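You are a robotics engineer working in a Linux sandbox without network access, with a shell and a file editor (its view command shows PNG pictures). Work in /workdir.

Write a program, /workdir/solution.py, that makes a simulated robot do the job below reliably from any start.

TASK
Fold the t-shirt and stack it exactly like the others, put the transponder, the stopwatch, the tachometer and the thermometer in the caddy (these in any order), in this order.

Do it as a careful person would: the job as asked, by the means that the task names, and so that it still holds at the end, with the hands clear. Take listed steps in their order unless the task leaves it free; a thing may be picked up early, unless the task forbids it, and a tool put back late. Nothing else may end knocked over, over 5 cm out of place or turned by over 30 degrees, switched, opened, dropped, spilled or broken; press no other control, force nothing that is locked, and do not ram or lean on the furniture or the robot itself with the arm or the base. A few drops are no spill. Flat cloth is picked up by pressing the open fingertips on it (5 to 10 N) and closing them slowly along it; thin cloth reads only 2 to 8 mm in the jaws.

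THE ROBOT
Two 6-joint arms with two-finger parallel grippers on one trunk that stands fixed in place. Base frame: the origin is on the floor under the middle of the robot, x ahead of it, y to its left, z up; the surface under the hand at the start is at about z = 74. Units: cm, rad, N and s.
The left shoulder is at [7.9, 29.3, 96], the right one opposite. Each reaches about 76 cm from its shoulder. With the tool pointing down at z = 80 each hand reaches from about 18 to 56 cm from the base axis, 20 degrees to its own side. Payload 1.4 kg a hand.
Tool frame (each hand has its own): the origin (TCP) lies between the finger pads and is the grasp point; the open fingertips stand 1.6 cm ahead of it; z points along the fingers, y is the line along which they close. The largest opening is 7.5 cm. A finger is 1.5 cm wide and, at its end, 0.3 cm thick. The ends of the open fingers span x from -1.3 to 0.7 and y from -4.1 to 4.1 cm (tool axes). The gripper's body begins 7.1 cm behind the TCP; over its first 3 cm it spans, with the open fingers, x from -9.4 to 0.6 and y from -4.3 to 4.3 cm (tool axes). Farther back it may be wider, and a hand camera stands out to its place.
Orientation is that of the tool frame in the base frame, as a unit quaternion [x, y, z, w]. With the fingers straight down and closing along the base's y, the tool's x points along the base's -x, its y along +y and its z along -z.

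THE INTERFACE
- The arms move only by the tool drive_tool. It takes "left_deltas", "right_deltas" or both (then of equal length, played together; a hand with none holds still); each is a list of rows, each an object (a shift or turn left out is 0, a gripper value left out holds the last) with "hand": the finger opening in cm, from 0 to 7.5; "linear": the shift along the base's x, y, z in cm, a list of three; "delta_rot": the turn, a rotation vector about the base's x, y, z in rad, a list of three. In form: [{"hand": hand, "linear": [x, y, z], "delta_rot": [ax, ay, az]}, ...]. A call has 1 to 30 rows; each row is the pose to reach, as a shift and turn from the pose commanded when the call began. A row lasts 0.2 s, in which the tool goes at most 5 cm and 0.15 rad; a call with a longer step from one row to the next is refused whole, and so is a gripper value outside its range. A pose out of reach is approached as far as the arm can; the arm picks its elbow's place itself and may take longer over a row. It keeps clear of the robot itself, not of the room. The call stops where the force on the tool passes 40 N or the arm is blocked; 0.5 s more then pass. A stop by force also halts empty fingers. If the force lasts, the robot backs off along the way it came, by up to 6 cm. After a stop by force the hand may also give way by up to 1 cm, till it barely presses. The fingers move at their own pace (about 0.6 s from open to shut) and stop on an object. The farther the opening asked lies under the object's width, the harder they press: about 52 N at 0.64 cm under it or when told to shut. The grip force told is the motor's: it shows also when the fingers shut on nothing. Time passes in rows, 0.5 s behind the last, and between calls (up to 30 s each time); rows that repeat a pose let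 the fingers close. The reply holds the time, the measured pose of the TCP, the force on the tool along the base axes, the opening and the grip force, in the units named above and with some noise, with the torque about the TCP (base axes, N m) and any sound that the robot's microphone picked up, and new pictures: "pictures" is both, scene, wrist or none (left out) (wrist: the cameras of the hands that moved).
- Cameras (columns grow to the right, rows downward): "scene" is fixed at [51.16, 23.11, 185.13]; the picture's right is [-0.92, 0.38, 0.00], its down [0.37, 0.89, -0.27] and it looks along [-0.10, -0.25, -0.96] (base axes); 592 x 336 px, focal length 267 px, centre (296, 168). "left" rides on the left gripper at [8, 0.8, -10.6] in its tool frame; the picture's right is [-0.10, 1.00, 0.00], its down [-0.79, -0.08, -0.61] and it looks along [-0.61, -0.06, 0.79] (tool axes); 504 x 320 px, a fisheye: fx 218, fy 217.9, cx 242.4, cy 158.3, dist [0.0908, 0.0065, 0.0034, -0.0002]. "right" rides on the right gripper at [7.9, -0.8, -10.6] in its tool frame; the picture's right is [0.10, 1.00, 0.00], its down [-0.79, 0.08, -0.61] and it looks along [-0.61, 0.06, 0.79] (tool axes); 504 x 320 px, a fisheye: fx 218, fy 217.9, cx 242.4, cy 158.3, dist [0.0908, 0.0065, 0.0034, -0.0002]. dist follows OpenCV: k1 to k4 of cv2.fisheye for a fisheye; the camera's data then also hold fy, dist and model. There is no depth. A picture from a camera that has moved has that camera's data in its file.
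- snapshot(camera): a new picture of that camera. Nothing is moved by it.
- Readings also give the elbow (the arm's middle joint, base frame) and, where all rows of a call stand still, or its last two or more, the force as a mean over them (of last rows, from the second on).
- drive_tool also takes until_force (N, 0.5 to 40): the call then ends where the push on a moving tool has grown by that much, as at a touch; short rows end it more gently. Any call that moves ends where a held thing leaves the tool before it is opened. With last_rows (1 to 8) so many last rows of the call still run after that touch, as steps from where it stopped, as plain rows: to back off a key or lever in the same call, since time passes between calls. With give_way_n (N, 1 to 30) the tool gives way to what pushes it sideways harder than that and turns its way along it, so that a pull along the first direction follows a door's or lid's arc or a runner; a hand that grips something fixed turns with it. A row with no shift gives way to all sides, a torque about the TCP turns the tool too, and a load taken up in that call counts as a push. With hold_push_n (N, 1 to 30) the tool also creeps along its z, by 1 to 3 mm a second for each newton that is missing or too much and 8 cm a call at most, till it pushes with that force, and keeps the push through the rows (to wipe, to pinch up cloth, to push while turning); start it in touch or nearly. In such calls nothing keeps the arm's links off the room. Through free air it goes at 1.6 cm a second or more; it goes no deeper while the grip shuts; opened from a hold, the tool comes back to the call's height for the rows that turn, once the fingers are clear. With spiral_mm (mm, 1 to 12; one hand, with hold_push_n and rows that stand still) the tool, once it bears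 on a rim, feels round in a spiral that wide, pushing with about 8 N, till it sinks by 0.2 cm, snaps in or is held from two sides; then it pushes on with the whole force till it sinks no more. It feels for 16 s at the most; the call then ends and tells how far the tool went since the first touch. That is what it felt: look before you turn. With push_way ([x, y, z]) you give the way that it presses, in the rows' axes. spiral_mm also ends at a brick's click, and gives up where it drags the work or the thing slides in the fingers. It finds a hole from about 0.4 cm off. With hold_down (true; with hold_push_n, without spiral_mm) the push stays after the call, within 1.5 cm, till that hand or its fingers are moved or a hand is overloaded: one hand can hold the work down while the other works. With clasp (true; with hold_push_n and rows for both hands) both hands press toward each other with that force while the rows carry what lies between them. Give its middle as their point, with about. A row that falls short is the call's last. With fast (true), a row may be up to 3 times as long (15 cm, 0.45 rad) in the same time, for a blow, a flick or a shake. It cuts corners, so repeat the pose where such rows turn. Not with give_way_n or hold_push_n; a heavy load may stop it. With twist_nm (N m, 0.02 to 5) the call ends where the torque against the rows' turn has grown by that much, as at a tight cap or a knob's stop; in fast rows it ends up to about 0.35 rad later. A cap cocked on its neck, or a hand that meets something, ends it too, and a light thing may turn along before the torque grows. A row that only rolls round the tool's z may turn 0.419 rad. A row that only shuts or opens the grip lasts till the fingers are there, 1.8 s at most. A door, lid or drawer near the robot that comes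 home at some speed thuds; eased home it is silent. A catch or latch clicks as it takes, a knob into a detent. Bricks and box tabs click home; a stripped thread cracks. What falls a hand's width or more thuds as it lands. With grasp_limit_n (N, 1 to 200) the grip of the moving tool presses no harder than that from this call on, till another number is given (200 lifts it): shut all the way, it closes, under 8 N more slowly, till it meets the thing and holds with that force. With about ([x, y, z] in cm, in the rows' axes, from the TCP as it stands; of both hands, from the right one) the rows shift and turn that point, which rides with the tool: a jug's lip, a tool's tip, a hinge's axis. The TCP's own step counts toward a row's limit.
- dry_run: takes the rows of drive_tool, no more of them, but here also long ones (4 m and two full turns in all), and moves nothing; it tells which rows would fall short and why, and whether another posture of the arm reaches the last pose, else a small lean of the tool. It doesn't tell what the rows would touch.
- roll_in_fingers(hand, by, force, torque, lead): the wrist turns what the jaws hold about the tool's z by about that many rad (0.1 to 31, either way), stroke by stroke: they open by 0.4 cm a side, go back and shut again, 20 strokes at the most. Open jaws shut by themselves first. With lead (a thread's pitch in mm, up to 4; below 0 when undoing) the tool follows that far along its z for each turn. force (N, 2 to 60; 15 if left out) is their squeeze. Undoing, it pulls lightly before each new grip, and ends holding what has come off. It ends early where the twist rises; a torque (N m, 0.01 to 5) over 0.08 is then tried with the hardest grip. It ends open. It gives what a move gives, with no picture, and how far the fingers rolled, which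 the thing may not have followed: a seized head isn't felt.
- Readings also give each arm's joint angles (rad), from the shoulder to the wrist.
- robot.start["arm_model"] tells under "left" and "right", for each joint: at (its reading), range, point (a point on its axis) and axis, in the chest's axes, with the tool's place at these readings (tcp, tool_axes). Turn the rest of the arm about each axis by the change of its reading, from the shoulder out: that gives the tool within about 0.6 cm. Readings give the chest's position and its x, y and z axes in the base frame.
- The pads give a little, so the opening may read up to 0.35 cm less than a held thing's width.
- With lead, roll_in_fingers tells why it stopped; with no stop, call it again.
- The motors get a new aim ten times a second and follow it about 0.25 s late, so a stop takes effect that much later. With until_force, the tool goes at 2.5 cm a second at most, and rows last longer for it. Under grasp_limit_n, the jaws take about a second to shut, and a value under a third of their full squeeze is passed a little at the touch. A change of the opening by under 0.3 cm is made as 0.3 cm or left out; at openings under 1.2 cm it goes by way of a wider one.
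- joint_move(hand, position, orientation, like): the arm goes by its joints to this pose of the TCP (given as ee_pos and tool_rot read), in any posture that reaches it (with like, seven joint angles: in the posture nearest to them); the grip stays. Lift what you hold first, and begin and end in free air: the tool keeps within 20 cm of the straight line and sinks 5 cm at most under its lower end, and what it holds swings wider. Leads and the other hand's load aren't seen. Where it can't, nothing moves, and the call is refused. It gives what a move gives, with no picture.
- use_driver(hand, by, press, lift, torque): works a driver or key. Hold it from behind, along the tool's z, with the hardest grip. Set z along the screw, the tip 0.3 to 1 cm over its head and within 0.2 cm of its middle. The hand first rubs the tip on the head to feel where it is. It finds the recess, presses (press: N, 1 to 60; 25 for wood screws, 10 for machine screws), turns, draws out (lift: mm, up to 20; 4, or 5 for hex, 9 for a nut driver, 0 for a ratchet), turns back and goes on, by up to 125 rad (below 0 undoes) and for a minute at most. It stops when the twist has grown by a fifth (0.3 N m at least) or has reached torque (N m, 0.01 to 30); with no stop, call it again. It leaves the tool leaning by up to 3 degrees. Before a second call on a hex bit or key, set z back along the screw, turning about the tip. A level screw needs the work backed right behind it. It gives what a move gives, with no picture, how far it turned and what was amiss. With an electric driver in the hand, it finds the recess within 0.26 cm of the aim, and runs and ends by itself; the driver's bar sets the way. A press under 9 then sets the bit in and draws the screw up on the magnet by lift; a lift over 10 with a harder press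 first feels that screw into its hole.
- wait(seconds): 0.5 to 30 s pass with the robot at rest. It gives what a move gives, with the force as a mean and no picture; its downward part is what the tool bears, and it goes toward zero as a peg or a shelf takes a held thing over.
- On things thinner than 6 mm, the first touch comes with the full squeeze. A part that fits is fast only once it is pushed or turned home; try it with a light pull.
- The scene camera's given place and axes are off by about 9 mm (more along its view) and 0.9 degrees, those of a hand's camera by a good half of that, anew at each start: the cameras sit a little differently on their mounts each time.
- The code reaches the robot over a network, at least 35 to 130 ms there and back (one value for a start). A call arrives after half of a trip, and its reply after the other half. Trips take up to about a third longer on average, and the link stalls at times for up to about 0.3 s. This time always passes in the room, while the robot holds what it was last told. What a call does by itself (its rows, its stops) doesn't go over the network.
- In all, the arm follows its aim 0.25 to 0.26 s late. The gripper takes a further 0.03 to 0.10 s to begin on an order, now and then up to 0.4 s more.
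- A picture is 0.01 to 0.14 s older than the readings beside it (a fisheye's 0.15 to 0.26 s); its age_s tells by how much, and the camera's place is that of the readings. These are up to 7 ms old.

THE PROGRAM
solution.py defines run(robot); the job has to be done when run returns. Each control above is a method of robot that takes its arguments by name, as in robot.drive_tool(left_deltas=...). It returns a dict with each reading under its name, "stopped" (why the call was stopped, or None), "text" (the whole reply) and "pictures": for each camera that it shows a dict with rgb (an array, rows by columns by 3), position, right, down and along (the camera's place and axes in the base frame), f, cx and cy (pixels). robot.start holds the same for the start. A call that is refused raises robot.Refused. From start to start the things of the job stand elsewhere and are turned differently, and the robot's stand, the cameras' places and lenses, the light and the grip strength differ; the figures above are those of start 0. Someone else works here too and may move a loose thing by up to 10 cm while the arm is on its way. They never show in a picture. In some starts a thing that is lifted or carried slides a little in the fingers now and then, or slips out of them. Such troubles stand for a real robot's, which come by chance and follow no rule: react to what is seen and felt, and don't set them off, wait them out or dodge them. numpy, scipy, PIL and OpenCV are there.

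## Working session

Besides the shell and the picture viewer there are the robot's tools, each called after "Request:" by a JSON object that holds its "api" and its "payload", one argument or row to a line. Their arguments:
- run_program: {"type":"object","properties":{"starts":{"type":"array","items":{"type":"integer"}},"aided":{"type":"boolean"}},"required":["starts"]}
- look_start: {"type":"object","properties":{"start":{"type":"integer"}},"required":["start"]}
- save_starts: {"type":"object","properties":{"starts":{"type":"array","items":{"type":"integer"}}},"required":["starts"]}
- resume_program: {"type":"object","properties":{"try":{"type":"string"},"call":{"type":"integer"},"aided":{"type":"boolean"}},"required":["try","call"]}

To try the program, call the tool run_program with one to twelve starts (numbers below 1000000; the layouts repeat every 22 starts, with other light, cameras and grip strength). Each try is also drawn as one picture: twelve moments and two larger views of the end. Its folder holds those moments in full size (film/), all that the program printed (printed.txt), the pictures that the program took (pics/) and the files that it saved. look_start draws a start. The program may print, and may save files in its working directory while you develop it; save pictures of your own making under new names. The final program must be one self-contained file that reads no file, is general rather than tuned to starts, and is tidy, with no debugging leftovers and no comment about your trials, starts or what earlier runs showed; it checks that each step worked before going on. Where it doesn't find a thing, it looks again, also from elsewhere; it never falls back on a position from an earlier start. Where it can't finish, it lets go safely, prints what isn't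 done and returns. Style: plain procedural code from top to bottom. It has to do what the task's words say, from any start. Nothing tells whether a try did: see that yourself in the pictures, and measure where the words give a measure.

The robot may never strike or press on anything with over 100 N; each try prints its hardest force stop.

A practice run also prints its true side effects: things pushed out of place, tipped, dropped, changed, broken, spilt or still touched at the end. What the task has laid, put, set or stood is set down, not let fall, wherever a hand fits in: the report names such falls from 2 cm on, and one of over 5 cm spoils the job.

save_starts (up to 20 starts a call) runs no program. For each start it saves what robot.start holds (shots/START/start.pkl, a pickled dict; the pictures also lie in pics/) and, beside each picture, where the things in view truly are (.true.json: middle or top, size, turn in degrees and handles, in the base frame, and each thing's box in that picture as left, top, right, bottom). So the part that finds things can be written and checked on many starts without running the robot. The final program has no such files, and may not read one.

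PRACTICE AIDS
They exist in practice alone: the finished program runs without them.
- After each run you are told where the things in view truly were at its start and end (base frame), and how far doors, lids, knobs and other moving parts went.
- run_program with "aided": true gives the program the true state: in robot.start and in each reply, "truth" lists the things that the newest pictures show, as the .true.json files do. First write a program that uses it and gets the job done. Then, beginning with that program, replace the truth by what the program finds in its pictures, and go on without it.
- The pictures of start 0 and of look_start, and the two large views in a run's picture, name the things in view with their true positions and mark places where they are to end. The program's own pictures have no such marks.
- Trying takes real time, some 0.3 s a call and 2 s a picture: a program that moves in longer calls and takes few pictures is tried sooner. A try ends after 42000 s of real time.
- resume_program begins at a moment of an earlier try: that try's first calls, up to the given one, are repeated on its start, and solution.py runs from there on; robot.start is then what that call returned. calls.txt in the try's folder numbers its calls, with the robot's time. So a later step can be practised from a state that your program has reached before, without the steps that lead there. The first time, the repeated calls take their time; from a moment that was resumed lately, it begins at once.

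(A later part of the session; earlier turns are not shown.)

```bash
cd /workdir && cat src/h_spread.py
```

```text
# ---------------------------------------------------------------- spreading the shirt

HANG_Z = 135.0
CHEST_X = 43.0
# Where the flat shirt is gripped, an outside point that lies nearest to that place, and the middle of the rim that shows it.
GRIPS = {"hem corner": [(13.9, 2.0), (21.0, -5.0), HEM_CORNER], "hem fold": [(7.2, 2.8), (7.2, -1.0), HEM_CORNER],
         "sleeve": [(21.0, 36.2), (25.0, 42.5), CUFF_TOP], "shoulder": [(17.0, 38.8), (19.5, 43.0), (3, 45)],
         "shoulder fold": [(7.5, 43.1), (9.0, 47.2), (3, 45)]}


def watch_pose(rig, side):
    return pose_at(side, [33, rig["middle"] + 23 * SIGN[side], 98], -0.7 * SIGN[side], 0.9)


def hanging_length(picture, top):
    """How far the cloth in a hand's picture hangs down below the point top."""
    mask = morph(colour_mask(cv2.blur(balanced(picture), (3, 3)), "cloth"), cv2.MORPH_OPEN, 1)
    eye, forward, lengths = picture["position"], unit((top - picture["position"]) * [1, 1, 0]), [25]
    for patch in patches(mask, 60):
        d = rays(picture, pixels_of(patch))
        points = eye + d * ((top - eye) @ forward / np.maximum(d @ forward, 0.01))[:, None]
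        if np.median(np.linalg.norm(points[:, :2] - top[:2], axis=1)) < 11:
            lengths.append(top[2] - points[:, 2].min())
    return min(max(lengths), 54)


def corners_of(rig, mask):
    """Places where the cloth's edge juts out, and how sharply; far ones count more, as they hung free when it was laid."""
    outline, corners = outline_of(mask), []
    fullness = cv2.filter2D(mask.astype(np.float32), -1, disc(5 / CELL) / disc(5 / CELL).sum())
    score = (0.004 * np.minimum(outline[:, 0], 62) - np.maximum(value_at(fullness, outline), 0.25)
             + 0.01 * np.minimum(np.linalg.norm(outline - PLAN[mask].mean(0), axis=1), 14)
             - 0.1 * np.maximum(4 - table_gaps(rig, outline), 0))
    for point, _ in rig["failed grips"][-6:]:
        score[np.linalg.norm(outline - point[:2], axis=1) < 6] -= 0.15
    for _ in range(6):
        corners.append((outline[score.argmax()], score.max()))
        score[np.linalg.norm(outline - corners[-1][0], axis=1) < 7] -= 1
    return corners


def pick_up_corner(rig, mask):
    """One hand takes a corner of the heap. Gives that hand, or None."""
    for corner, _ in corners_of(rig, mask):
        spot = edge_spot(rig, mask, corner, HEAP)
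        plans = {s: plan_pinch(rig, {s: spot}, HEAP) for s in SIDES}
        side = min(SIDES, key=lambda s: plans[s][1])
        if plans[side][1] < 2:
            break
    return side if pinch(rig, {side: spot}, plans[side][0], HEAP) else None


def take_far_end(rig, holder):
    """The holder hangs the shirt up and trails its end over the table, where the other hand takes it.

    Gives the length of cloth between the hands, or None."""
    taker = OTHER[holder]
    top, away = np.array([47, rig["middle"] + 7 * SIGN[taker], HANG_Z]), np.array([0, SIGN[holder], 0])
    rising = at_height((rig["aim"][holder][0] * 2 + top) / 3, max(rig["aim"][holder][0][2], TABLE + 26))
    drive(rig, stage({holder: pose_at(holder, rising), taker: parked(rig, taker)}),
          stage({holder: pose_at(holder, top), taker: watch_pose(rig, taker)}, {taker: 7}, hold=2))
    if holding(rig) != [holder]:
        return None
    length = hanging_length(take_picture(rig, taker), fingertip(measured(rig, holder)))
    note("LENGTH", round(length, 1), brief())
    end = at_height(top + 30 * away, TABLE + max(length - 19, 8))
    drive(rig, stage({holder: pose_at(holder, at_height(top + away, TABLE + length + 2))}),
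          stage({holder: pose_at(holder, end, -0.8 * SIGN[holder])}, step=4))
    mask = shirt_mask(rig, take_picture(rig, "scene"))[0]
    if mask is None or holding(rig) != [holder]:
        return None
    spots = {taker: edge_spot(rig, mask, end - 200 * away, HEAP)}
    return length - 2.5 if pinch(rig, spots, plan_pinch(rig, spots, HEAP)[0], HEAP) else None


def trailing(drop):
    """How a hand trails so much hanging cloth onto the table: rows of way still to go, height, lean ahead and pace."""
    top = min(drop + 15, 53)
    return np.array([(drop + 13, top, 0, 3), (drop + 10, top - 4, 0, 3.5), (drop + 4.5, drop + 1, 0, 4.4),
                     (drop / 2 + 0.5, drop / 2, 0.2, 4.4), (5, 5.5, 0.45, 4), (0, 2.2, 0.6, 2)])


def doubling(turning):
    """Likewise for a shirt held by a fold line: its low side is trailed so far backward, and its middle laid over that."""
    return np.array([(turning - 31, 38.3, 0, 2.5), (turning - 27, 34.3, 0, 2), (turning - 12, 20.8, 0, 3.3),
                     (turning - 2, 17.5, 0, 3), (turning, 16.8, 0, 0.8), (14.3, 15.3, 0.1, 3), (8, 5, 0.3, 3.3),
                     (0, 2.5, 0.4, 1.8)])


def lay_out(ends, profiles, travel, yaws, final_yaws):
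    """The path on which the hands follow their profiles, till the fingertips are at their ends."""
    path = [{} for _ in profiles["left"]]
    for s in SIDES:
        for i, (back, height, lead, _) in enumerate(profiles[s]):
            point = at_height(ends[s], TABLE + height) - back * level(travel)
            point[0] = np.clip(point[0], NEAREST_X, 73.5 - 1.5 * i)
            path[i][s] = held(point, yaws[s] if height > 6 else final_yaws[s], travel, lead)
    return path


def open_up(rig, holder):
    """From a hold in one hand: takes the shirt by two far ends, pulls it open and lays it down."""
    for last in (False, False, True):
        span = take_far_end(rig, holder)
        if span is None:
            return put_down(rig)
        taker = OTHER[holder]
        lifted = {taker: held([47, rig["middle"] + (span - 25) * SIGN[taker], TABLE + 32], -SIGN[taker]),
                  holder: held([47, rig["middle"] + 21 * SIGN[holder], TABLE + 32], -SIGN[holder])}
        if span > 43 or last:
            break
        glide(rig, [lifted], 4.8)
        let_go(rig, {holder: [0, 6 * SIGN[holder], 0]})
        holder = taker
    yaws = {s: -1.2 * SIGN[s] for s in SIDES}
    paths = [lay_out({s: [27, rig["middle"] + SIGN[s] * width / 2] for s in SIDES}, dict.fromkeys(SIDES, trailing(24)),
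                     np.pi, yaws, yaws) for width in (span, min(span, 43))]
    if glide(rig, [lifted] + paths[0][1:4] + paths[1][4:], 4.4):
        return let_go(rig, dict.fromkeys(SIDES, 5 * level(np.pi)))
    return put_down(rig)


def awkwardness(rig, frame):
    """How badly a flat shirt lies with its collar to the left: askew, too near or far, or with no room to be gripped."""
    fingers = placed(frame, [(-7.2, -2.4), (7.2, -2.4), (-9.3, 48), (9.3, 48), (17.6, -1.7)])
    crowding = np.append(np.maximum(2 - table_gaps(rig, placed(frame, SHIRT_RIM[0][::4])), 0) / 2,
                         np.maximum(3.2 - table_gaps(rig, fingers), 0))
    return (crowding ** 2).sum() + 40 * frame[2] ** 2 + 0.1 * (placed(frame, [0, 36])[0] - CHEST_X) ** 2


def best_place(rig):
    """The frame in which the flat shirt lies best."""
    frames = [np.append([CHEST_X + x, rig["middle"] + y] - placed([0, 0, angle], [0, 36]) * [1, 0.62], angle)
              for x in (0, 2, 4) for y in sorted(np.arange(-6, 6.1, 0.5), key=abs) for angle in 0.06 * np.arange(-4, 5)]
    return min(frames, key=lambda frame: awkwardness(rig, frame))


def choose_lay(rig, lays):
    """The lay that costs least, the arms' strain included, with its twist and the axes for its pinch; or None."""
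    best = {"cost": 9}
    for lay in sorted(lays, key=lambda lay: lay["cost"])[:8]:
        spots, ends = lay["spots"], lay["ends"]
        twist = wrapped(angle_of(ends["left"] - ends["right"]) - angle_of(spots["left"][0] - spots["right"][0]))
        crossing = sum(max(-SIGN[s] * bearing(s, spots[s][0]) - 1.15, 0) for s in SIDES)
        cost = lay["cost"] + 0.1 * twist ** 2 + 20 * max(abs(twist) - 2.1, 0) + 4 * crossing
        if cost < best["cost"]:
            plan, strain = plan_pinch(rig, spots, SHEET, dict.fromkeys(SIDES, twist))
            note("OPTION", lay["name"], lay["over"], round(cost, 2), "twist", round(twist, 2), "travel", round(lay["travel"], 2), "plan", round(strain, 2))
            if strain < 3.5 and cost + 0.6 * strain < best["cost"]:
                best = dict(lay, cost=cost + 0.6 * strain, twist=twist, plan=plan)
    return best if "plan" in best else None


def lay_anew(rig, lay):
    """Takes the shirt at the lay's two spots, hangs it up and lays it down. True if it was held to the end."""
    spots, plan, twist, travel = lay["spots"], lay["plan"], lay["twist"], lay["travel"]
    note("RELAY", lay["name"], lay["ends"], round(travel, 1), lay["over"])
    if not pinch(rig, spots, plan, SHEET):
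        return False
    folds, line = lay["name"] == "fold", angle_of(lay["ends"]["left"] - lay["ends"]["right"])
    skew = {s: 0 if folds else (yaw_of(plan[s]) + twist - travel) % np.pi - np.pi / 2 for s in SIDES}
    yaws = {s: yaw_of(plan[s]) + twist - skew[s] for s in SIDES}
    path = lay_out(lay["ends"], lay["profiles"], travel, yaws, {s: yaws[s] + skew[s] * (1 - 2 * lay["over"]) for s in SIDES})
    for wishes, s in itertools.product(path if folds else [], SIDES):
        wishes[s] = wishes[s][0], turn(0.7 * SIGN[s] * level(line + np.pi / 2)) @ wishes[s][1]
    start, top = (np.mean([points[s][0] for s in SIDES], 0) for points in (spots, path[0]))
    lift = []
    for share, height in ((0.02, 0.15), (0.3, 0.5), (0.75, 0.95)):
        arms = {s: (1 - height) * turn(share * twist * UP) @ (spots[s][0] - start)
                + height * turn((share - 1) * twist * UP) @ (path[0][s][0] - top) for s in SIDES}
        lift.append({s: held(start + [share, share, height] * (top - start) + arms[s],
                             yaw_of(plan[s]) + share * (twist - skew[s])) for s in SIDES})
    if not glide(rig, lift + path, (4, 4.8, 4.8, *lay["profiles"]["left"][:, 3])):
        put_down(rig)
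        return False
    note("LANDED", {s: true_tip(rig, s) - path[-1][s][0] for s in spots}, folds and peek(rig))
    let_go(rig, {s: 3 * SIGN[s] * level(line) if folds else 5.5 * level(travel) for s in SIDES})
    return True


def grip_on(rig, mask, frame, name, side):
    """A grip on one side of the shirt: its spot, its place on the flat shirt, and the doubt that the cloth lies cleanly."""
    place, target, centre = np.array(GRIPS[name]) * [side, 1]
    local, misfit = fit_stretch(mask, centre, 10.5, frame)
    local = local if misfit < 0.24 else frame
    spot = edge_spot(rig, mask, placed(local, target), SHEET)
    off = seen_from(local, spot[0]) - place
    return {"spot": spot, "place": place + np.clip(off, -5, 5), "frame": local,
            "doubt": min(10 * max(misfit - 0.14, 0) + 0.3 * max(np.linalg.norm(off) - 1.5, 0), 4)}


def lay_by(name, cost, grips, goal, mirror, travel, profile):
    """A lay that brings the left and the right hand's grips, pulled taut, to their places in the goal frame."""
    places = [grip["place"] * [mirror, 1] for grip in grips]
    ends, apart = placed(goal, places), np.linalg.norm(grips[0]["spot"][0] - grips[1]["spot"][0])
    length = np.linalg.norm(ends[0] - ends[1])
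    span = max(np.clip(apart + 3, length - 3.7, length + 0.3), apart) + 3.3 * (name == "fold")
    return {"name": name, "cost": cost, "travel": travel, "over": mirror < 0,
            "spots": {s: grip["spot"] for s, grip in zip(SIDES, grips)},
            "ends": {s: ends.mean(0) + SIGN[s] * span / 2 * unit(ends[0] - ends[1]) for s in SIDES},
            "profiles": {s: profile(abs(u), v) for s, (u, v) in zip(SIDES, places)}}


def shortfall(a, b):
    """How much nearer two grips lie to each other than on the flat shirt, beyond what a wrinkle explains."""
    return max(np.linalg.norm(a["place"] - b["place"]) - np.linalg.norm(a["spot"][0] - b["spot"][0]) - 3, 0)


def lays_by_shape(rig, mask, frame, face_up, done):
    """The ways to lay a shirt whose shape is known; each costs about the number of lays that it leaves to do."""
    grips = {(name, side): grip_on(rig, mask, frame, name, side) for name in GRIPS for side in (1, -1)}
    sideways, lengthways, lays = rig["place"], np.array([66, rig["middle"] + 2, np.pi / 2]), []
    neck_doubt = min(grips["shoulder fold", side]["doubt"] for side in (1, -1))
    for side in (1, -1):
        ends = [grips["shoulder fold", side], grips["hem fold", side]]
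        if face_up and value_at(mask, placed(ends[0]["frame"], [15 * side, 37])):
            astray = abs(side * ends[0]["place"][0] - GRIPS["shoulder fold"][0][0]) + abs(side * ends[1]["place"][0] - GRIPS["hem fold"][0][0])
            cost = (0.6 + 1.5 * (ends[0]["doubt"] + ends[1]["doubt"]) + 0.8 * shortfall(*ends) + max(astray - 0.8, 0)
                    + 0.3 * (grips["hem corner", -side]["doubt"] + grips["shoulder fold", -side]["doubt"])
                    + 0.1 * grips["sleeve", side]["doubt"] + BIAS * side)
            lays.append(lay_by("fold", cost, ends, sideways, 1, sideways[2] + np.pi * (side < 0), lambda u, v: doubling(24 + 0.075 * v)))
        ends = [grips["shoulder" if grips["shoulder", side]["doubt"] < 1 else "sleeve", side], grips["hem corner", side]]
        cost = (3 - (face_up == (side < 0)) + 0.1 * ends[0]["doubt"] + 0.5 * ends[1]["doubt"] ** 2 + 0.1 * shortfall(*ends)
                + (side < 0) * (0.5 * done[-3:].count(("side", False)) + face_up * min(neck_doubt, 1.3)))
        lays.append(lay_by("side", cost, ends, sideways, -side, sideways[2] + np.pi, lambda u, v: trailing(16.5 + u)))
        for name, extra, weight in (("shoulder fold", 0, 0.9), ("sleeve", 1.3, 0.2)):
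            ends = [grips[name, side], grips[name, -side]]
            cost = 3.8 - (face_up == (side > 0)) + extra + weight * (ends[0]["doubt"] + ends[1]["doubt"])
            cost += sum(last[0] == "top" for last in done[-2:])
            lays.append(lay_by("top", cost, ends, lengthways, side, np.pi, lambda u, v: trailing(v)))
    note("CLEAN", {name: [round(grips[name, side]["doubt"], 1) for side in (1, -1)] for name in GRIPS})
    return lays


def lays_by_corners(rig, mask):
    """The ways to lay the half open shirt by two corners that may be the ends of one of its sides."""
    lays = []
    for (a, sharp_a), (b, sharp_b) in itertools.combinations(corners_of(rig, mask), 2):
        spots = dict(zip(SIDES, (edge_spot(rig, mask, point, SHEET) for point in sorted((a, b), key=lambda p: -p[1]))))
        span = np.linalg.norm(spots["left"][0] - spots["right"][0])
        if 24 < span < 42:
            lays.append({"name": "guess", "cost": -1 - 10 * (sharp_a + sharp_b) + 0.08 * abs(span - 34), "spots": spots,
                         "ends": {s: np.array([26, rig["middle"] + SIGN[s] * span / 2]) for s in SIDES},
                         "profiles": dict.fromkeys(SIDES, trailing(34)), "travel": np.pi, "over": False})
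    return lays
```

```bash
cd /workdir && cat src/i_fold.py src/g_pinch.py src/z_run.py src/dbg.py
```

```text
# ---------------------------------------------------------------- folding and stacking the shirt

BANDS = np.arange(5, 42, 6)
CREASE = 23.0
PILE_EDGES = np.array([12.2, 10.75])
# The way of the fingertips' middle over the pile, and where the top shirt's print is to lie then.
ONTO_PILE = [(12, -0.8, 28), (13, -0.8, 24), (6.5, -0.7, 20.5), (-2.8, -0.4, 10), (-7.6, -0.2, 5.5), (-9.4, -0.1, 2.8)]
PRINT_ON_PILE, PRINT_LEVEL = np.array([-4.0, 0.0]), PILE_TOP + 2.8


def edges_of(mask, frame):
    """Where the cloth ends to the near and to the far side of the frame's middle line, from the hem to the shoulders."""
    u, v = seen_from(frame, outline_of(mask)).T
    return np.array([[side * np.max(side * u[np.abs(v - band) < 2], initial=0) for band in BANDS] for side in (-1, 1)])


def read_strip(rig, mask, white):
    """The frame of the shirt with its sides folded under, and whether it lies straight, whole and of the right width."""
    local, misfit = fit_stretch(mask, NECK, 8, rig["place"])
    slope, foot = np.polyfit(BANDS, edges_of(mask, rig["place"]).mean(0), 1)
    frame = np.append(placed(rig["place"], [foot, 0]), rig["place"][2] - np.arctan(slope))
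    off = seen_from(frame, placed(local, NECK)) - NECK
    frame[:2] = placed(frame, [0, off[1]])
    (u, v), halves = seen_from(frame, outline_of(mask)).T, np.abs(edges_of(mask, frame))
    note("STRIP", halves[0], halves[1], "neck", round(misfit, 2), off, "v", np.percentile(v, [0, 8, 100]), "umax", round(np.abs(u).max(), 1), "white", area_of(white), "axis", round(foot, 1), round(slope, 3))
    return frame, (misfit < 0.32 and abs(off[0]) < 2 and np.abs(u).max() < 12.5 and halves.min() > 7 and v.min() < 2
                   and np.percentile(v, 8) < 3 and 8.6 < halves[:, 3:].mean() < 11.3 and area_of(white) > 46)


def fold_sides(rig):
    """Spreads the shirt, and lays it face up with its sides folded under. Gives the mask and the frame of that strip."""
    done, folded = [("open", False)], False
    for _ in range(24):
        mask, white = look_at_shirt(rig, 1.2 if folded else 0.5)
        frame, score = read_strip(rig, mask, white) if folded else match_shirt(mask)
        if folded and score:
            return mask, frame
        area, face_up = area_of(mask), area_of(white & (np.linalg.norm(PLAN - placed(frame, PRINT_MIDDLE), axis=2) < 9)) > 8
        note_match(frame, score, mask, white, face_up)
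        lay = None
        if folded or area > 1280 or area > 1080 and score > 0.5 or area > 650 and fit_stretch(mask, NECK, 12)[1] < NECK_SEEN:
            lay = choose_lay(rig, lays_by_shape(rig, mask, frame, face_up, done))
        if not lay and area > 650 and done[-1][0] != "guess":
            lay = choose_lay(rig, lays_by_corners(rig, mask))
        done.append((lay["name"], lay["over"]) if lay else done[0])
        folded = lay and lay_anew(rig, lay) and lay["name"] == "fold"
        if not lay and (holder := pick_up_corner(rig, mask)):
            open_up(rig, holder)
    raise GivenUp("the shirt could not be spread and folded")


def pinch_middle(rig, mask, frame):
    """Pinches up a ridge across the strip at both its edges; the right hand goes first and leans aside for the left."""
    spots = {s: (at_height(placed(frame, [edge + SIGN[s] * LAYERS["bite"], CREASE]), TOUCH_LEVEL), frame[2] + np.pi / 2)
             for s, edge in zip(SIDES, edges_of(mask, frame)[:, 3])}
    poses = {s: arranged(rig, {s: (spots[s][0], tool_axes(frame[2], 0.45 * (s == "left")))}, even=7, square=2)[0][s]
             for s in SIDES}
    aside = arranged(dict(rig, aim=poses), {"right": (spots["right"][0] + 2 * UP, poses["right"][1])}, caution=0.5)[0]
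    plan = {s: poses[s][1] for s in SIDES}
    return (pinch(rig, {"right": spots["right"]}, plan, LAYERS) and peek(rig)
            and drive(rig, stage({"right": aimed(rig, "right", aside["right"])}))
            and pinch(rig, {"left": spots["left"]}, plan, LAYERS))


def stack_strip(rig, mask, frame):
    """Lifts the strip at its middle, so that it hangs in two, and trails it onto the pile, collar up. True if it did."""
    def both(middle, z, share):
        return {s: (at_height(placed([*middle, frame[2] + share * twist], [-SIGN[s] * span / 2, 0]), z),
                    tool_axes(frame[2] + share * twist, 0.1 + 0.25 * SIGN[s])) for s in SIDES}

    pile = np.array(rig["boxes"]["pile"])
    twist = wrapped(pile[2] - np.pi / 2 - frame[2])
    if pinch_middle(rig, mask, frame):
        tips = np.array([true_tip(rig, s)[:2] for s in SIDES])
        span, above, beside = np.linalg.norm(tips[0] - tips[1]) + 1.0, tips.mean(0), placed(pile, [10, 14])
        carry = [both(above, TABLE + 10, 0.05), both(above, TABLE + 27, 0.15), both(above, PILE_TOP + 28, 0.35),
                 both((above + beside) / 2, PILE_TOP + 30, 0.65), both(beside, PILE_TOP + 30, 0.95)]
        lay = [both(np.maximum(placed(pile, place), [NEAREST_X, -np.inf]), PILE_TOP + height, 1)
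               for *place, height in ONTO_PILE]
        if glide(rig, carry + lay[:1], (2.5, 3.5, 3, 3.5, 3.5, 2.5)) and peek(rig) and glide(rig, lay[1:], (1.5, 2, 2.5, 2, 1.2)):
            note("LANDED", {s: true_tip(rig, s) - lay[-1][s][0] for s in SIDES}, span, peek(rig))
            let_go(rig, {s: 4.5 * SIGN[s] * level(pile[2] + np.pi / 2) for s in SIDES}, 2.4)
            return True
    put_down(rig)
    return False


def lies_neatly(rig):
    """Whether nothing juts out beyond the pile, and the top shirt shows its print whole and where the others do."""
    pile, pictures, juts = np.array(rig["boxes"]["pile"]), [], []
    for side in (1, -1):
        above = within_reach("right", at_height(placed(pile, [-2.5, 0.8 + side * PILE_EDGES[1]]), PILE_TOP + 16),
                             tool_axes(pile[2], -0.25))
        withdraw(rig, {"left": parked(rig, "left"), "right": aimed(rig, "right", above)}, {"right": 7.5})
        pictures.append(take_picture(rig, "right"))
    overview(rig)
    pictures.append(take_picture(rig, "scene"))
    for picture, way in zip(pictures, np.array([[0, 1], [0, -1], [1, 0]])):
        cloth = colour_mask(plan_view(picture, PILE_TOP + 1), "cloth") & covered(placed(pile, CORNERS * (PILE_EDGES + 7)))
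        for patch in patches(morph(cloth, cv2.MORPH_OPEN, 2))[:1]:
            juts.append((seen_from(pile, outline_of(patch)) @ way).max() - PILE_EDGES @ np.abs(way))
    note("JUTS", np.array(juts))
    for picture in pictures[::-1]:
        outline = find_mark(picture, "print", pile)
        if outline is not None:
            outline = on_level(picture, project(picture, np.insert(outline, 2, TABLE + MARK_HEIGHT["print"], axis=1)), PRINT_LEVEL)
            off = seen_from(pile, hull_centre(outline[:, :2])) - PRINT_ON_PILE
            note("PRINT", off, round(cv2.contourArea(outline[:, :2].astype(np.float32))))
            return max(juts, default=9) < 2.2 and abs(off[0]) < 2.3 and abs(off[1]) < 2
    return False


def take_off_pile(rig):
    """The right hand lifts the shirt off the pile again, and it is opened on the table. True if it got hold of it."""
    pile = np.array(rig["boxes"]["pile"])
    for place in ([6, -4], [0, 0], [0, 6], [-3, -6], [7, 5]):
        spots = {"right": (at_height(placed(pile, place), PILE_TOP + 0.6), pile[2] + np.pi / 2)}
        if pinch(rig, spots, plan_pinch(rig, spots, SHEET)[0], SHEET):
            drive(rig, stage({"right": pose_at("right", at_height(placed(pile, [6, 3]), PILE_TOP + 44))}, step=4))
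            open_up(rig, "right")
            return True
    return False


def fold_shirt(rig):
    """Folds and stacks the shirt, and begins anew where that has not come out neatly."""
    rig["place"] = best_place(rig)
    note("PLACE", rig["place"].round(2).tolist(), round(awkwardness(rig, rig["place"]), 1))
    for attempts_left in range(4, -1, -1):
        if stack_strip(rig, *fold_sides(rig)):
            neat = lies_neatly(rig)
            final_look(rig, neat)
            if neat:
                return
            if attempts_left and not take_off_pile(rig):
                break
    raise GivenUp("the shirt is not neatly folded on the pile")

# ---------------------------------------------------------------- pinching cloth

CLOTH_IN_JAWS = 0.08
NEAREST_X = 20.5
# Kinds of pinch: how far inside the edge one finger presses, the opening, how much lower the other is, and the force.
SHEET = {"bite": 2.8, "gap": 5.2, "dip": 0.3, "force": 6, "pace": 1.2}
HEAP = {"bite": 3.2, "gap": 5.8, "dip": 0.4, "force": 6, "pace": 1.2}
LAYERS = {"bite": 2.6, "gap": 5.4, "dip": 0.0, "force": 7, "pace": 0.75}


def things_on_table(rig):
    return [box for name, box in rig["boxes"].items() if name != "plate"]


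def table_gaps(rig, points):
    """How far points of the table are from the things that stand on it."""
    return box_gaps(things_on_table(rig), np.insert(np.asarray(points)[:, :2], 2, TABLE - 9, axis=1))


def edge_spot(rig, mask, target, kind, inward=None):
    """The point a bite inside the cloth's free edge where that is nearest to target, and the way inward there."""
    outline = outline_of(mask)
    crowding = np.maximum(2.2 - table_gaps(rig, outline), 0) + np.maximum(NEAREST_X - 1.5 - outline[:, 0], 0)
    point = outline[(np.linalg.norm(outline - target[:2], axis=1) + 9 * crowding).argmin()]
    way = unit(PLAN[mask & (np.linalg.norm(PLAN - point, axis=2) < 5)].mean(0) - point)
    return clear_spot(rig, point + kind["bite"] * way, angle_of(way) if inward is None else inward, kind)


def clear_spot(rig, point, inward, kind):
    """The spot with its way inward turned till the outer finger comes down clear of other things."""
    point, angles = at_height(point, TOUCH_LEVEL), inward + 0.2 * np.arange(-7, 8)
    outer = np.array([point - kind["gap"] * level(angle) for angle in angles])
    crowding = np.maximum(2.2 - table_gaps(rig, outer), 0) + np.maximum(NEAREST_X - 3 - outer[:, 0], 0)
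    return point, angles[(np.abs(angles - inward) + 2 * crowding).argmin()]


def held(point, yaw, travel=0.0, lead=0.0):
    """A wish for fingertips at the point, with the hand leaning ahead of them along the direction of travel."""
    return np.asarray(point, float), tool_axes(yaw, lead, travel + np.pi)


def plan_pinch(rig, spots, kind, turns=None, square=1.0):
    """Axes for pinching each hand's spot that leave its wrist room for the turn to come, and their cost."""
    def wishes(side):
        (point, inward), spin = spots[side], turns[side] if turns else 0
        for roll in wrapped(inward + np.array([0.5, -0.5]) * np.pi - bearing(side, point)):
            wish = held(point - 1.5 * (kind["dip"] > 0) * level(inward), roll + bearing(side, point), inward,
                        -kind["dip"] / kind["gap"])
            yield wish, (max(abs(roll) - 1.7, 0) ** 2 + 0.5 * max(abs(roll + spin) - 1.7, 0) ** 2 + 0.03 * roll ** 2
                         + failed_before(rig, (point, wish[1])))

    best = (None, np.inf)
    choices = sorted(itertools.product(*map(wishes, spots)), key=lambda choice: sum(c[1] for c in choice))
    for lean, choice in itertools.product((0, 0.8), choices):
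        strain, wished = sum(c[1] for c in choice), {s: c[0] for s, c in zip(spots, choice)}
        if strain + 0.15 + lean < best[1]:
            seeds = {s: (point, leaned(s, point, axes, lean)[0]) for s, (point, axes) in wished.items()}
            poses, cost = arranged(rig, wished, seeds, even=7, square=square)
            best = min(best, ({s: poses[s][1] for s in spots}, strain + cost), key=lambda plan: plan[1])
    return best


def holding(rig):
    return [s for s in SIDES if s in rig["shut on cloth"] and opening(rig, s) > CLOTH_IN_JAWS]


def let_go(rig, ways, gap=3.5):
    """Opens the fingers, strokes the edge that they held along each hand's way, and takes them up."""
    rig["shut on cloth"] -= set(ways)
    ends = {}
    for s, way in ways.items():
        tip = true_tip(rig, s)
        end = np.maximum(tip + way + 2 * UP, [min(tip[0], NEAREST_X), -np.inf, 0])
        ends[s] = end + max(3.5 - box_gaps(things_on_table(rig), [end])[0], 0) * UP
    path = [{s: (ends[s], rig["aim"][s][1]) for s in ways},
            {s: (np.maximum(ends[s] + 8 * UP, [NEAREST_X + 1, -np.inf, 0]), rig["aim"][s][1]) for s in ways}]
    drive(rig, stage(hands=dict.fromkeys(ways, gap)), *way_through(rig, path, (2.2, 4.5)))


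def pinch(rig, spots, plan, kind):
    """Presses one fingertip on each spot and draws the other toward it from outside. True if all hands hold cloth."""
    def at(height, width, force=0.0):
        poses = {}
        for s in sides:
            (point, inward), closing = spots[s], plan[s][:, 1] * np.sign(plan[s][:, 1] @ level(spots[s][1]))
            point = (point + (deeper * level(inward) - closing * [1, 1, 0] * width / 2) * (kind["dip"] > 0)
                     + (height + abs(closing[2]) * width / 2) * UP)
            poses[s] = aimed(rig, s, tip_pose(point, plan[s]), force)
        return poses, {s: width for s in sides}

    note("PINCH", {s: (spots[s][0][:2], round(spots[s][1], 2), plan[s][:, 2].round(2).tolist(), round(yaw_of(plan[s]), 2)) for s in spots})
    sides, gap, deeper = list(spots), kind["gap"], 0
    approach = free_way(rig, *at(11, gap))
    for deeper in (0, 1.3):
        force = kind["force"] + 1.5 * deeper
        if not (drive(rig, *approach, stage(*at(3, gap), step=2.1), stage(*at(0, gap), step=1.1),
                      stage(*at(0, gap, force), step=2))
                and all(true_tip(rig, s)[2] < spots[s][0][2] + 2.3 + kind["dip"] / 2 for s in sides)
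                and drive(rig, *[stage(*at(0, width, force)) for width in np.linspace(gap, 0, int(gap / kind["pace"]) + 1)[1:]],
                          stage(hands={s: 0 for s in sides}))):
            break
        rig["shut on cloth"] |= set(sides)
        sides, approach = [s for s in spots if s not in holding(rig)], []
        if not sides:
            return True
    rig["failed grips"] += [(spots[s][0], plan[s]) for s in sides]
    let_go(rig, {s: -3 * level(spots[s][1]) for s in spots})
    return False


def put_down(rig):
    """After a slip or a stop: lowers into the free space whatever the hands still hold up, and lets go."""
    sides = [s for s in holding(rig) if true_tip(rig, s)[2] > TABLE + 12]
    if len(sides) == 1:
        let_go(rig, {OTHER[sides[0]]: 0})
        drive(rig, stage({OTHER[sides[0]]: parked(rig, OTHER[sides[0]])}))
    if sides:
        across = {s: rig["middle"] + 10 * SIGN[s] * (len(sides) - 1) for s in sides}
        glide(rig, [{s: held([x, across[s], z], bearing(s, [x, across[s]])) for s in sides}
                    for x, z in ((52, max(true_tip(rig, sides[0])[2], TABLE + 30)), (32, TABLE + 5))], 4.8)
    let_go(rig, dict.fromkeys(sides or SIDES, 0))


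# ---------------------------------------------------------------- the job


def run(robot):
    robot = spy(robot)
    if MODE != "full": return experiment(robot)
    rig = {"robot": robot, "reply": robot.start, "boxes": {"plate": ROBOT_PLATE, "bound": (0, 300, 0, 1, 1, 0)},
           "shut on cloth": set(), "failed grips": [],
           "fixes": {"scene": np.zeros(6), "left": np.zeros(15), "right": np.zeros(15)}}
    rig["aim"] = {s: measured(rig, s) for s in SIDES}
    note_rig(rig)
    try:
        survey(rig)
    except GivenUp as reason:
        print("Nothing is done:", reason)
        return
    for step in (make_room, fold_shirt, fill_caddy):
        try:
            step(rig)
        except GivenUp as reason:
            print("Not done:", reason)
    overview(rig)

import builtins, pickle, time, types, traceback, zlib
np.set_printoptions(precision=1, suppress=True, linewidth=170, legacy='1.25')
DBG = dict(t0=time.time(), n=0, truth=None)
def note(*a):
    if a[0] in ('RELAY', 'MATCH'): DBG['folded'] = a[0] == 'RELAY' and a[1] == 'fold'
    with open('log.txt', 'a') as f: builtins.print(*a, file=f)
def spy(robot):
    DBG['start'] = robot.start; variant(layout_id(robot) if robot.start.get('truth') and MODE=='full' else 0)
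    def wrap(name):
        def call(**k):
            r = getattr(robot, name)(**k); DBG['calls'] = DBG.get('calls', 0) + 1
            if name == 'dry_run':
                if 'every row' not in r['text']: note('DRY', r['text'][:150])
                return r
            DBG['n'] += 1
            who = '/'.join(f.name for f in traceback.extract_stack()[:-1] if f.filename == spy.__code__.co_filename and f.name not in ('run', 'drive', 'main', 'fold_shirt', 'raw_picture', 'take_picture', '<dictcomp>', '<listcomp>'))
            extra = [l[:170] for l in r['text'].split('\n') if not l.startswith(('left_', 'right_', 'chest', 't:', 'stops so')) and 'joints allow' not in l]
            line = f"#{DBG['n']} t={r.get('t')} real={time.time()-DBG['t0']:.0f} {who}"
            for s in SIDES:
                if s + '_deltas' in k:
                    line += f" {s[0].upper()}{np.array(r[s+'_ee_pos'])} F{np.array(r[s+'_ft_force']).round().astype(int)} g{r[s+'_finger_gap']}/{r[s+'_finger_force']:.0f}"
            note(line, ' !! ' + str(extra) if extra and name != 'snapshot' else '')
            for x in r.get('truth') or []:
                if 'own_corners' in x and x['name'].startswith('orange') and r['pictures']: DBG['truth'] = x
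            save(dict(r, who=who, n=DBG['n'], args=k, call=DBG['calls'], **({'rig': {a: b for a, b in DBG['rig'].items() if a not in ('robot', 'reply')}} if name == 'snapshot' and 'middle' in DBG['rig'] else {}))); DBG['last'] = r
            if r.get('t'): DBG['t'] = r['t']
            if name == 'snapshot' and k['camera'] == 'scene' and time.time() - DBG['t0'] > REAL_LIMIT - 1200 * ('open_up' in who) and not DBG.get('folded') and 'stack' not in who and 'neatly' not in who and 'peek' not in who and 'caddy' not in who: raise GivenUp('time')
            return r
        return call
    def save(r):
        r = dict(r, pictures={c: dict(p, rgb=cv2.imencode('.png', p['rgb'], [cv2.IMWRITE_PNG_COMPRESSION, 1])[1]) for c, p in r['pictures'].items()})
        with open('log.pkl', 'ab') as f: pickle.dump(r, f)
    save(dict(robot.start, who='start', n=0, args={}))
    return types.SimpleNamespace(start=robot.start, Refused=robot.Refused, **{n: wrap(n) for n in ('drive_tool', 'snapshot', 'wait', 'dry_run', 'joint_move')})

LAYOUTS={0: {'transponder': [40.1, 29.0], 'stopwatch': [51.9, 40.1], 'tachometer': [40.3, 39.9], 'thermometer': [63.9, 26.0]}, 1: {'transponder': [51.3, 25.2], 'stopwatch': [44.9, 30.3], 'tachometer': [53.6, 36.7], 'thermometer': [60.6, 24.1]}, 2: {'transponder': [43.2, 30.4], 'stopwatch': [44.0, 40.7], 'tachometer': [52.8, 39.0], 'thermometer': [61.3, 30.1]}, 3: {'transponder': [44.0, 33.5], 'stopwatch': [55.4, 50.1], 'tachometer': [51.2, 43.2], 'thermometer': [59.4, 32.2]}, 4: {'transponder': [64.3, 21.9], 'stopwatch': [55.1, 39.6], 'tachometer': [42.2, 31.2], 'thermometer': [48.8, 25.7]}, 5: {'transponder': [46.2, 33.2], 'stopwatch': [59.9, 41.8], 'tachometer': [47.4, 55.3], 'thermometer': [57.7, 32.3]}, 6: {'transponder': [43.4, 28.9], 'stopwatch': [53.9, 34.3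], 'tachometer': [62.2, 32.8], 'thermometer': [51.7, 26.2]}, 7: {'transponder': [41.6, 33.4], 'stopwatch': [50.6, 48.0], 'tachometer': [49.7, 37.9], 'thermometer': [53.9, 29.7]}, 8: {'transponder': [53.3, 21.9], 'stopwatch': [47.3, 41.0], 'tachometer': [47.1, 32.0], 'thermometer': [62.6, 22.6]}, 9: {'transponder': [47.8, 36.0], 'stopwatch': [43.4, 45.5], 'tachometer': [43.8, 53.5], 'thermometer': [61.8, 34.0]}, 10: {'transponder': [43.1, 40.7], 'stopwatch': [44.0, 50.7], 'tachometer': [66.4, 47.5], 'thermometer': [52.1, 35.9]}, 11: {'transponder': [51.3, 21.9], 'stopwatch': [69.4, 28.3], 'tachometer': [43.7, 43.1], 'thermometer': [59.5, 22.5]}, 12: {'transponder': [45.9, 30.0], 'stopwatch': [44.7, 37.9], 'tachometer': [66.9, 32.7], 'thermometer': [53.4, 23.9]}, 13: {'transponder': [41.9, 23.9], 'stopwatch': [52.1, 37.2], 'tachometer': [65.7, 27.5], 'thermometer': [48.0, 23.3]}, 14: {'transponder': [56.2, 19.4], 'stopwatch': [47.8, 42.8], 'tachometer': [51.5, 33.6], 'thermometer': [61.8, 23.6]}, 15: {'transponder': [42.2, 29.0], 'stopwatch': [47.4, 44.8], 'tachometer': [57.9, 39.3], 'thermometer': [49.7, 28.8]}, 16: {'transponder': [44.6, 36.3], 'stopwatch': [62.5, 38.0], 'tachometer': [42.8, 50.6], 'thermometer': [52.1, 33.4]}, 17: {'transponder': [47.2, 23.6], 'stopwatch': [52.3, 41.1], 'tachometer': [55.1, 31.9], 'thermometer': [56.5, 19.5]}, 18: {'transponder': [45.7, 36.2], 'stopwatch': [46.4, 50.7], 'tachometer': [63.7, 41.1], 'thermometer': [62.3, 32.1]}, 19: {'transponder': [47.6, 34.7], 'stopwatch': [43.3, 43.0], 'tachometer': [55.9, 48.2], 'thermometer': [58.5, 35.2]}, 20: {'transponder': [44.9, 24.9], 'stopwatch': [68.3, 37.4], 'tachometer': [44.5, 34.4], 'thermometer': [53.0, 24.9]}, 21: {'transponder': [48.0, 25.8], 'stopwatch': [56.1, 42.5], 'tachometer': [50.1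, 33.9], 'thermometer': [68.3, 23.1]}}
def layout_id(robot):
    T={x['name']:x for x in robot.start['truth']}
    return min(LAYOUTS,key=lambda i:np.mean([np.linalg.norm(np.subtract(T[n]['centre'][:2],p)) for n,p in LAYOUTS[i].items() if n in T]))
def brief():
    t=DBG['truth']
    return t and ' '.join(f"{n}{np.array(p)}" for n,p in zip('ABCDN',t['own_corners']+[t['neck']]))+f" top {t['top_z']} open {t['lies_open']}"

def note_survey(rig):
    T={x['name']:x for x in (DBG['start'].get('truth') or [])[::-1]}
    for n,b in rig['boxes'].items():
        t=T.get({'pile':'folded club t-shirt'}.get(n,n))
        if n!='plate': note('BOX',n,np.array(b),t and ('err',np.array(b[:2])-t['centre'][:2],round((np.degrees(b[2])-t['yaw']+45)%90-45,1)))
def note_match(frame,agreement,mask,white,face_up):
    note('MATCH',frame.round(2).tolist(),'agree',round(float(agreement),2),'area',area_of(mask),'white',area_of(white),face_up)
def peek(rig):
    for c in ('scene','left','right'): rig['robot'].snapshot(camera=c)
    note('PEEK',brief()); return True
def final_look(rig,neat):
    note('END',neat,brief(),DBG['truth'] and DBG['truth']['corners'],[(x['centre'],x['yaw']) for x in DBG['last'].get('truth') or [] if x['name'].startswith('folded')])
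def note_rig(rig): DBG['rig']=rig
def note_items(rig,names,*a):
    T={x['name']:x for x in DBG['last'].get('truth') or []}
    note('ITEMS',*a,*[f"{n[:3]}{np.array(rig['boxes'][n][:2])}"+(f"e{np.array(rig['boxes'][n][:2])-T[n]['centre'][:2]}a{(np.degrees(rig['boxes'][n][2])-T[n]['yaw']+90*(n=='transponder'))%180-90:.0f}t{T[n]['tilt']}" if n in T else '') for n in sorted(names)+['caddy']*(not a)])
```

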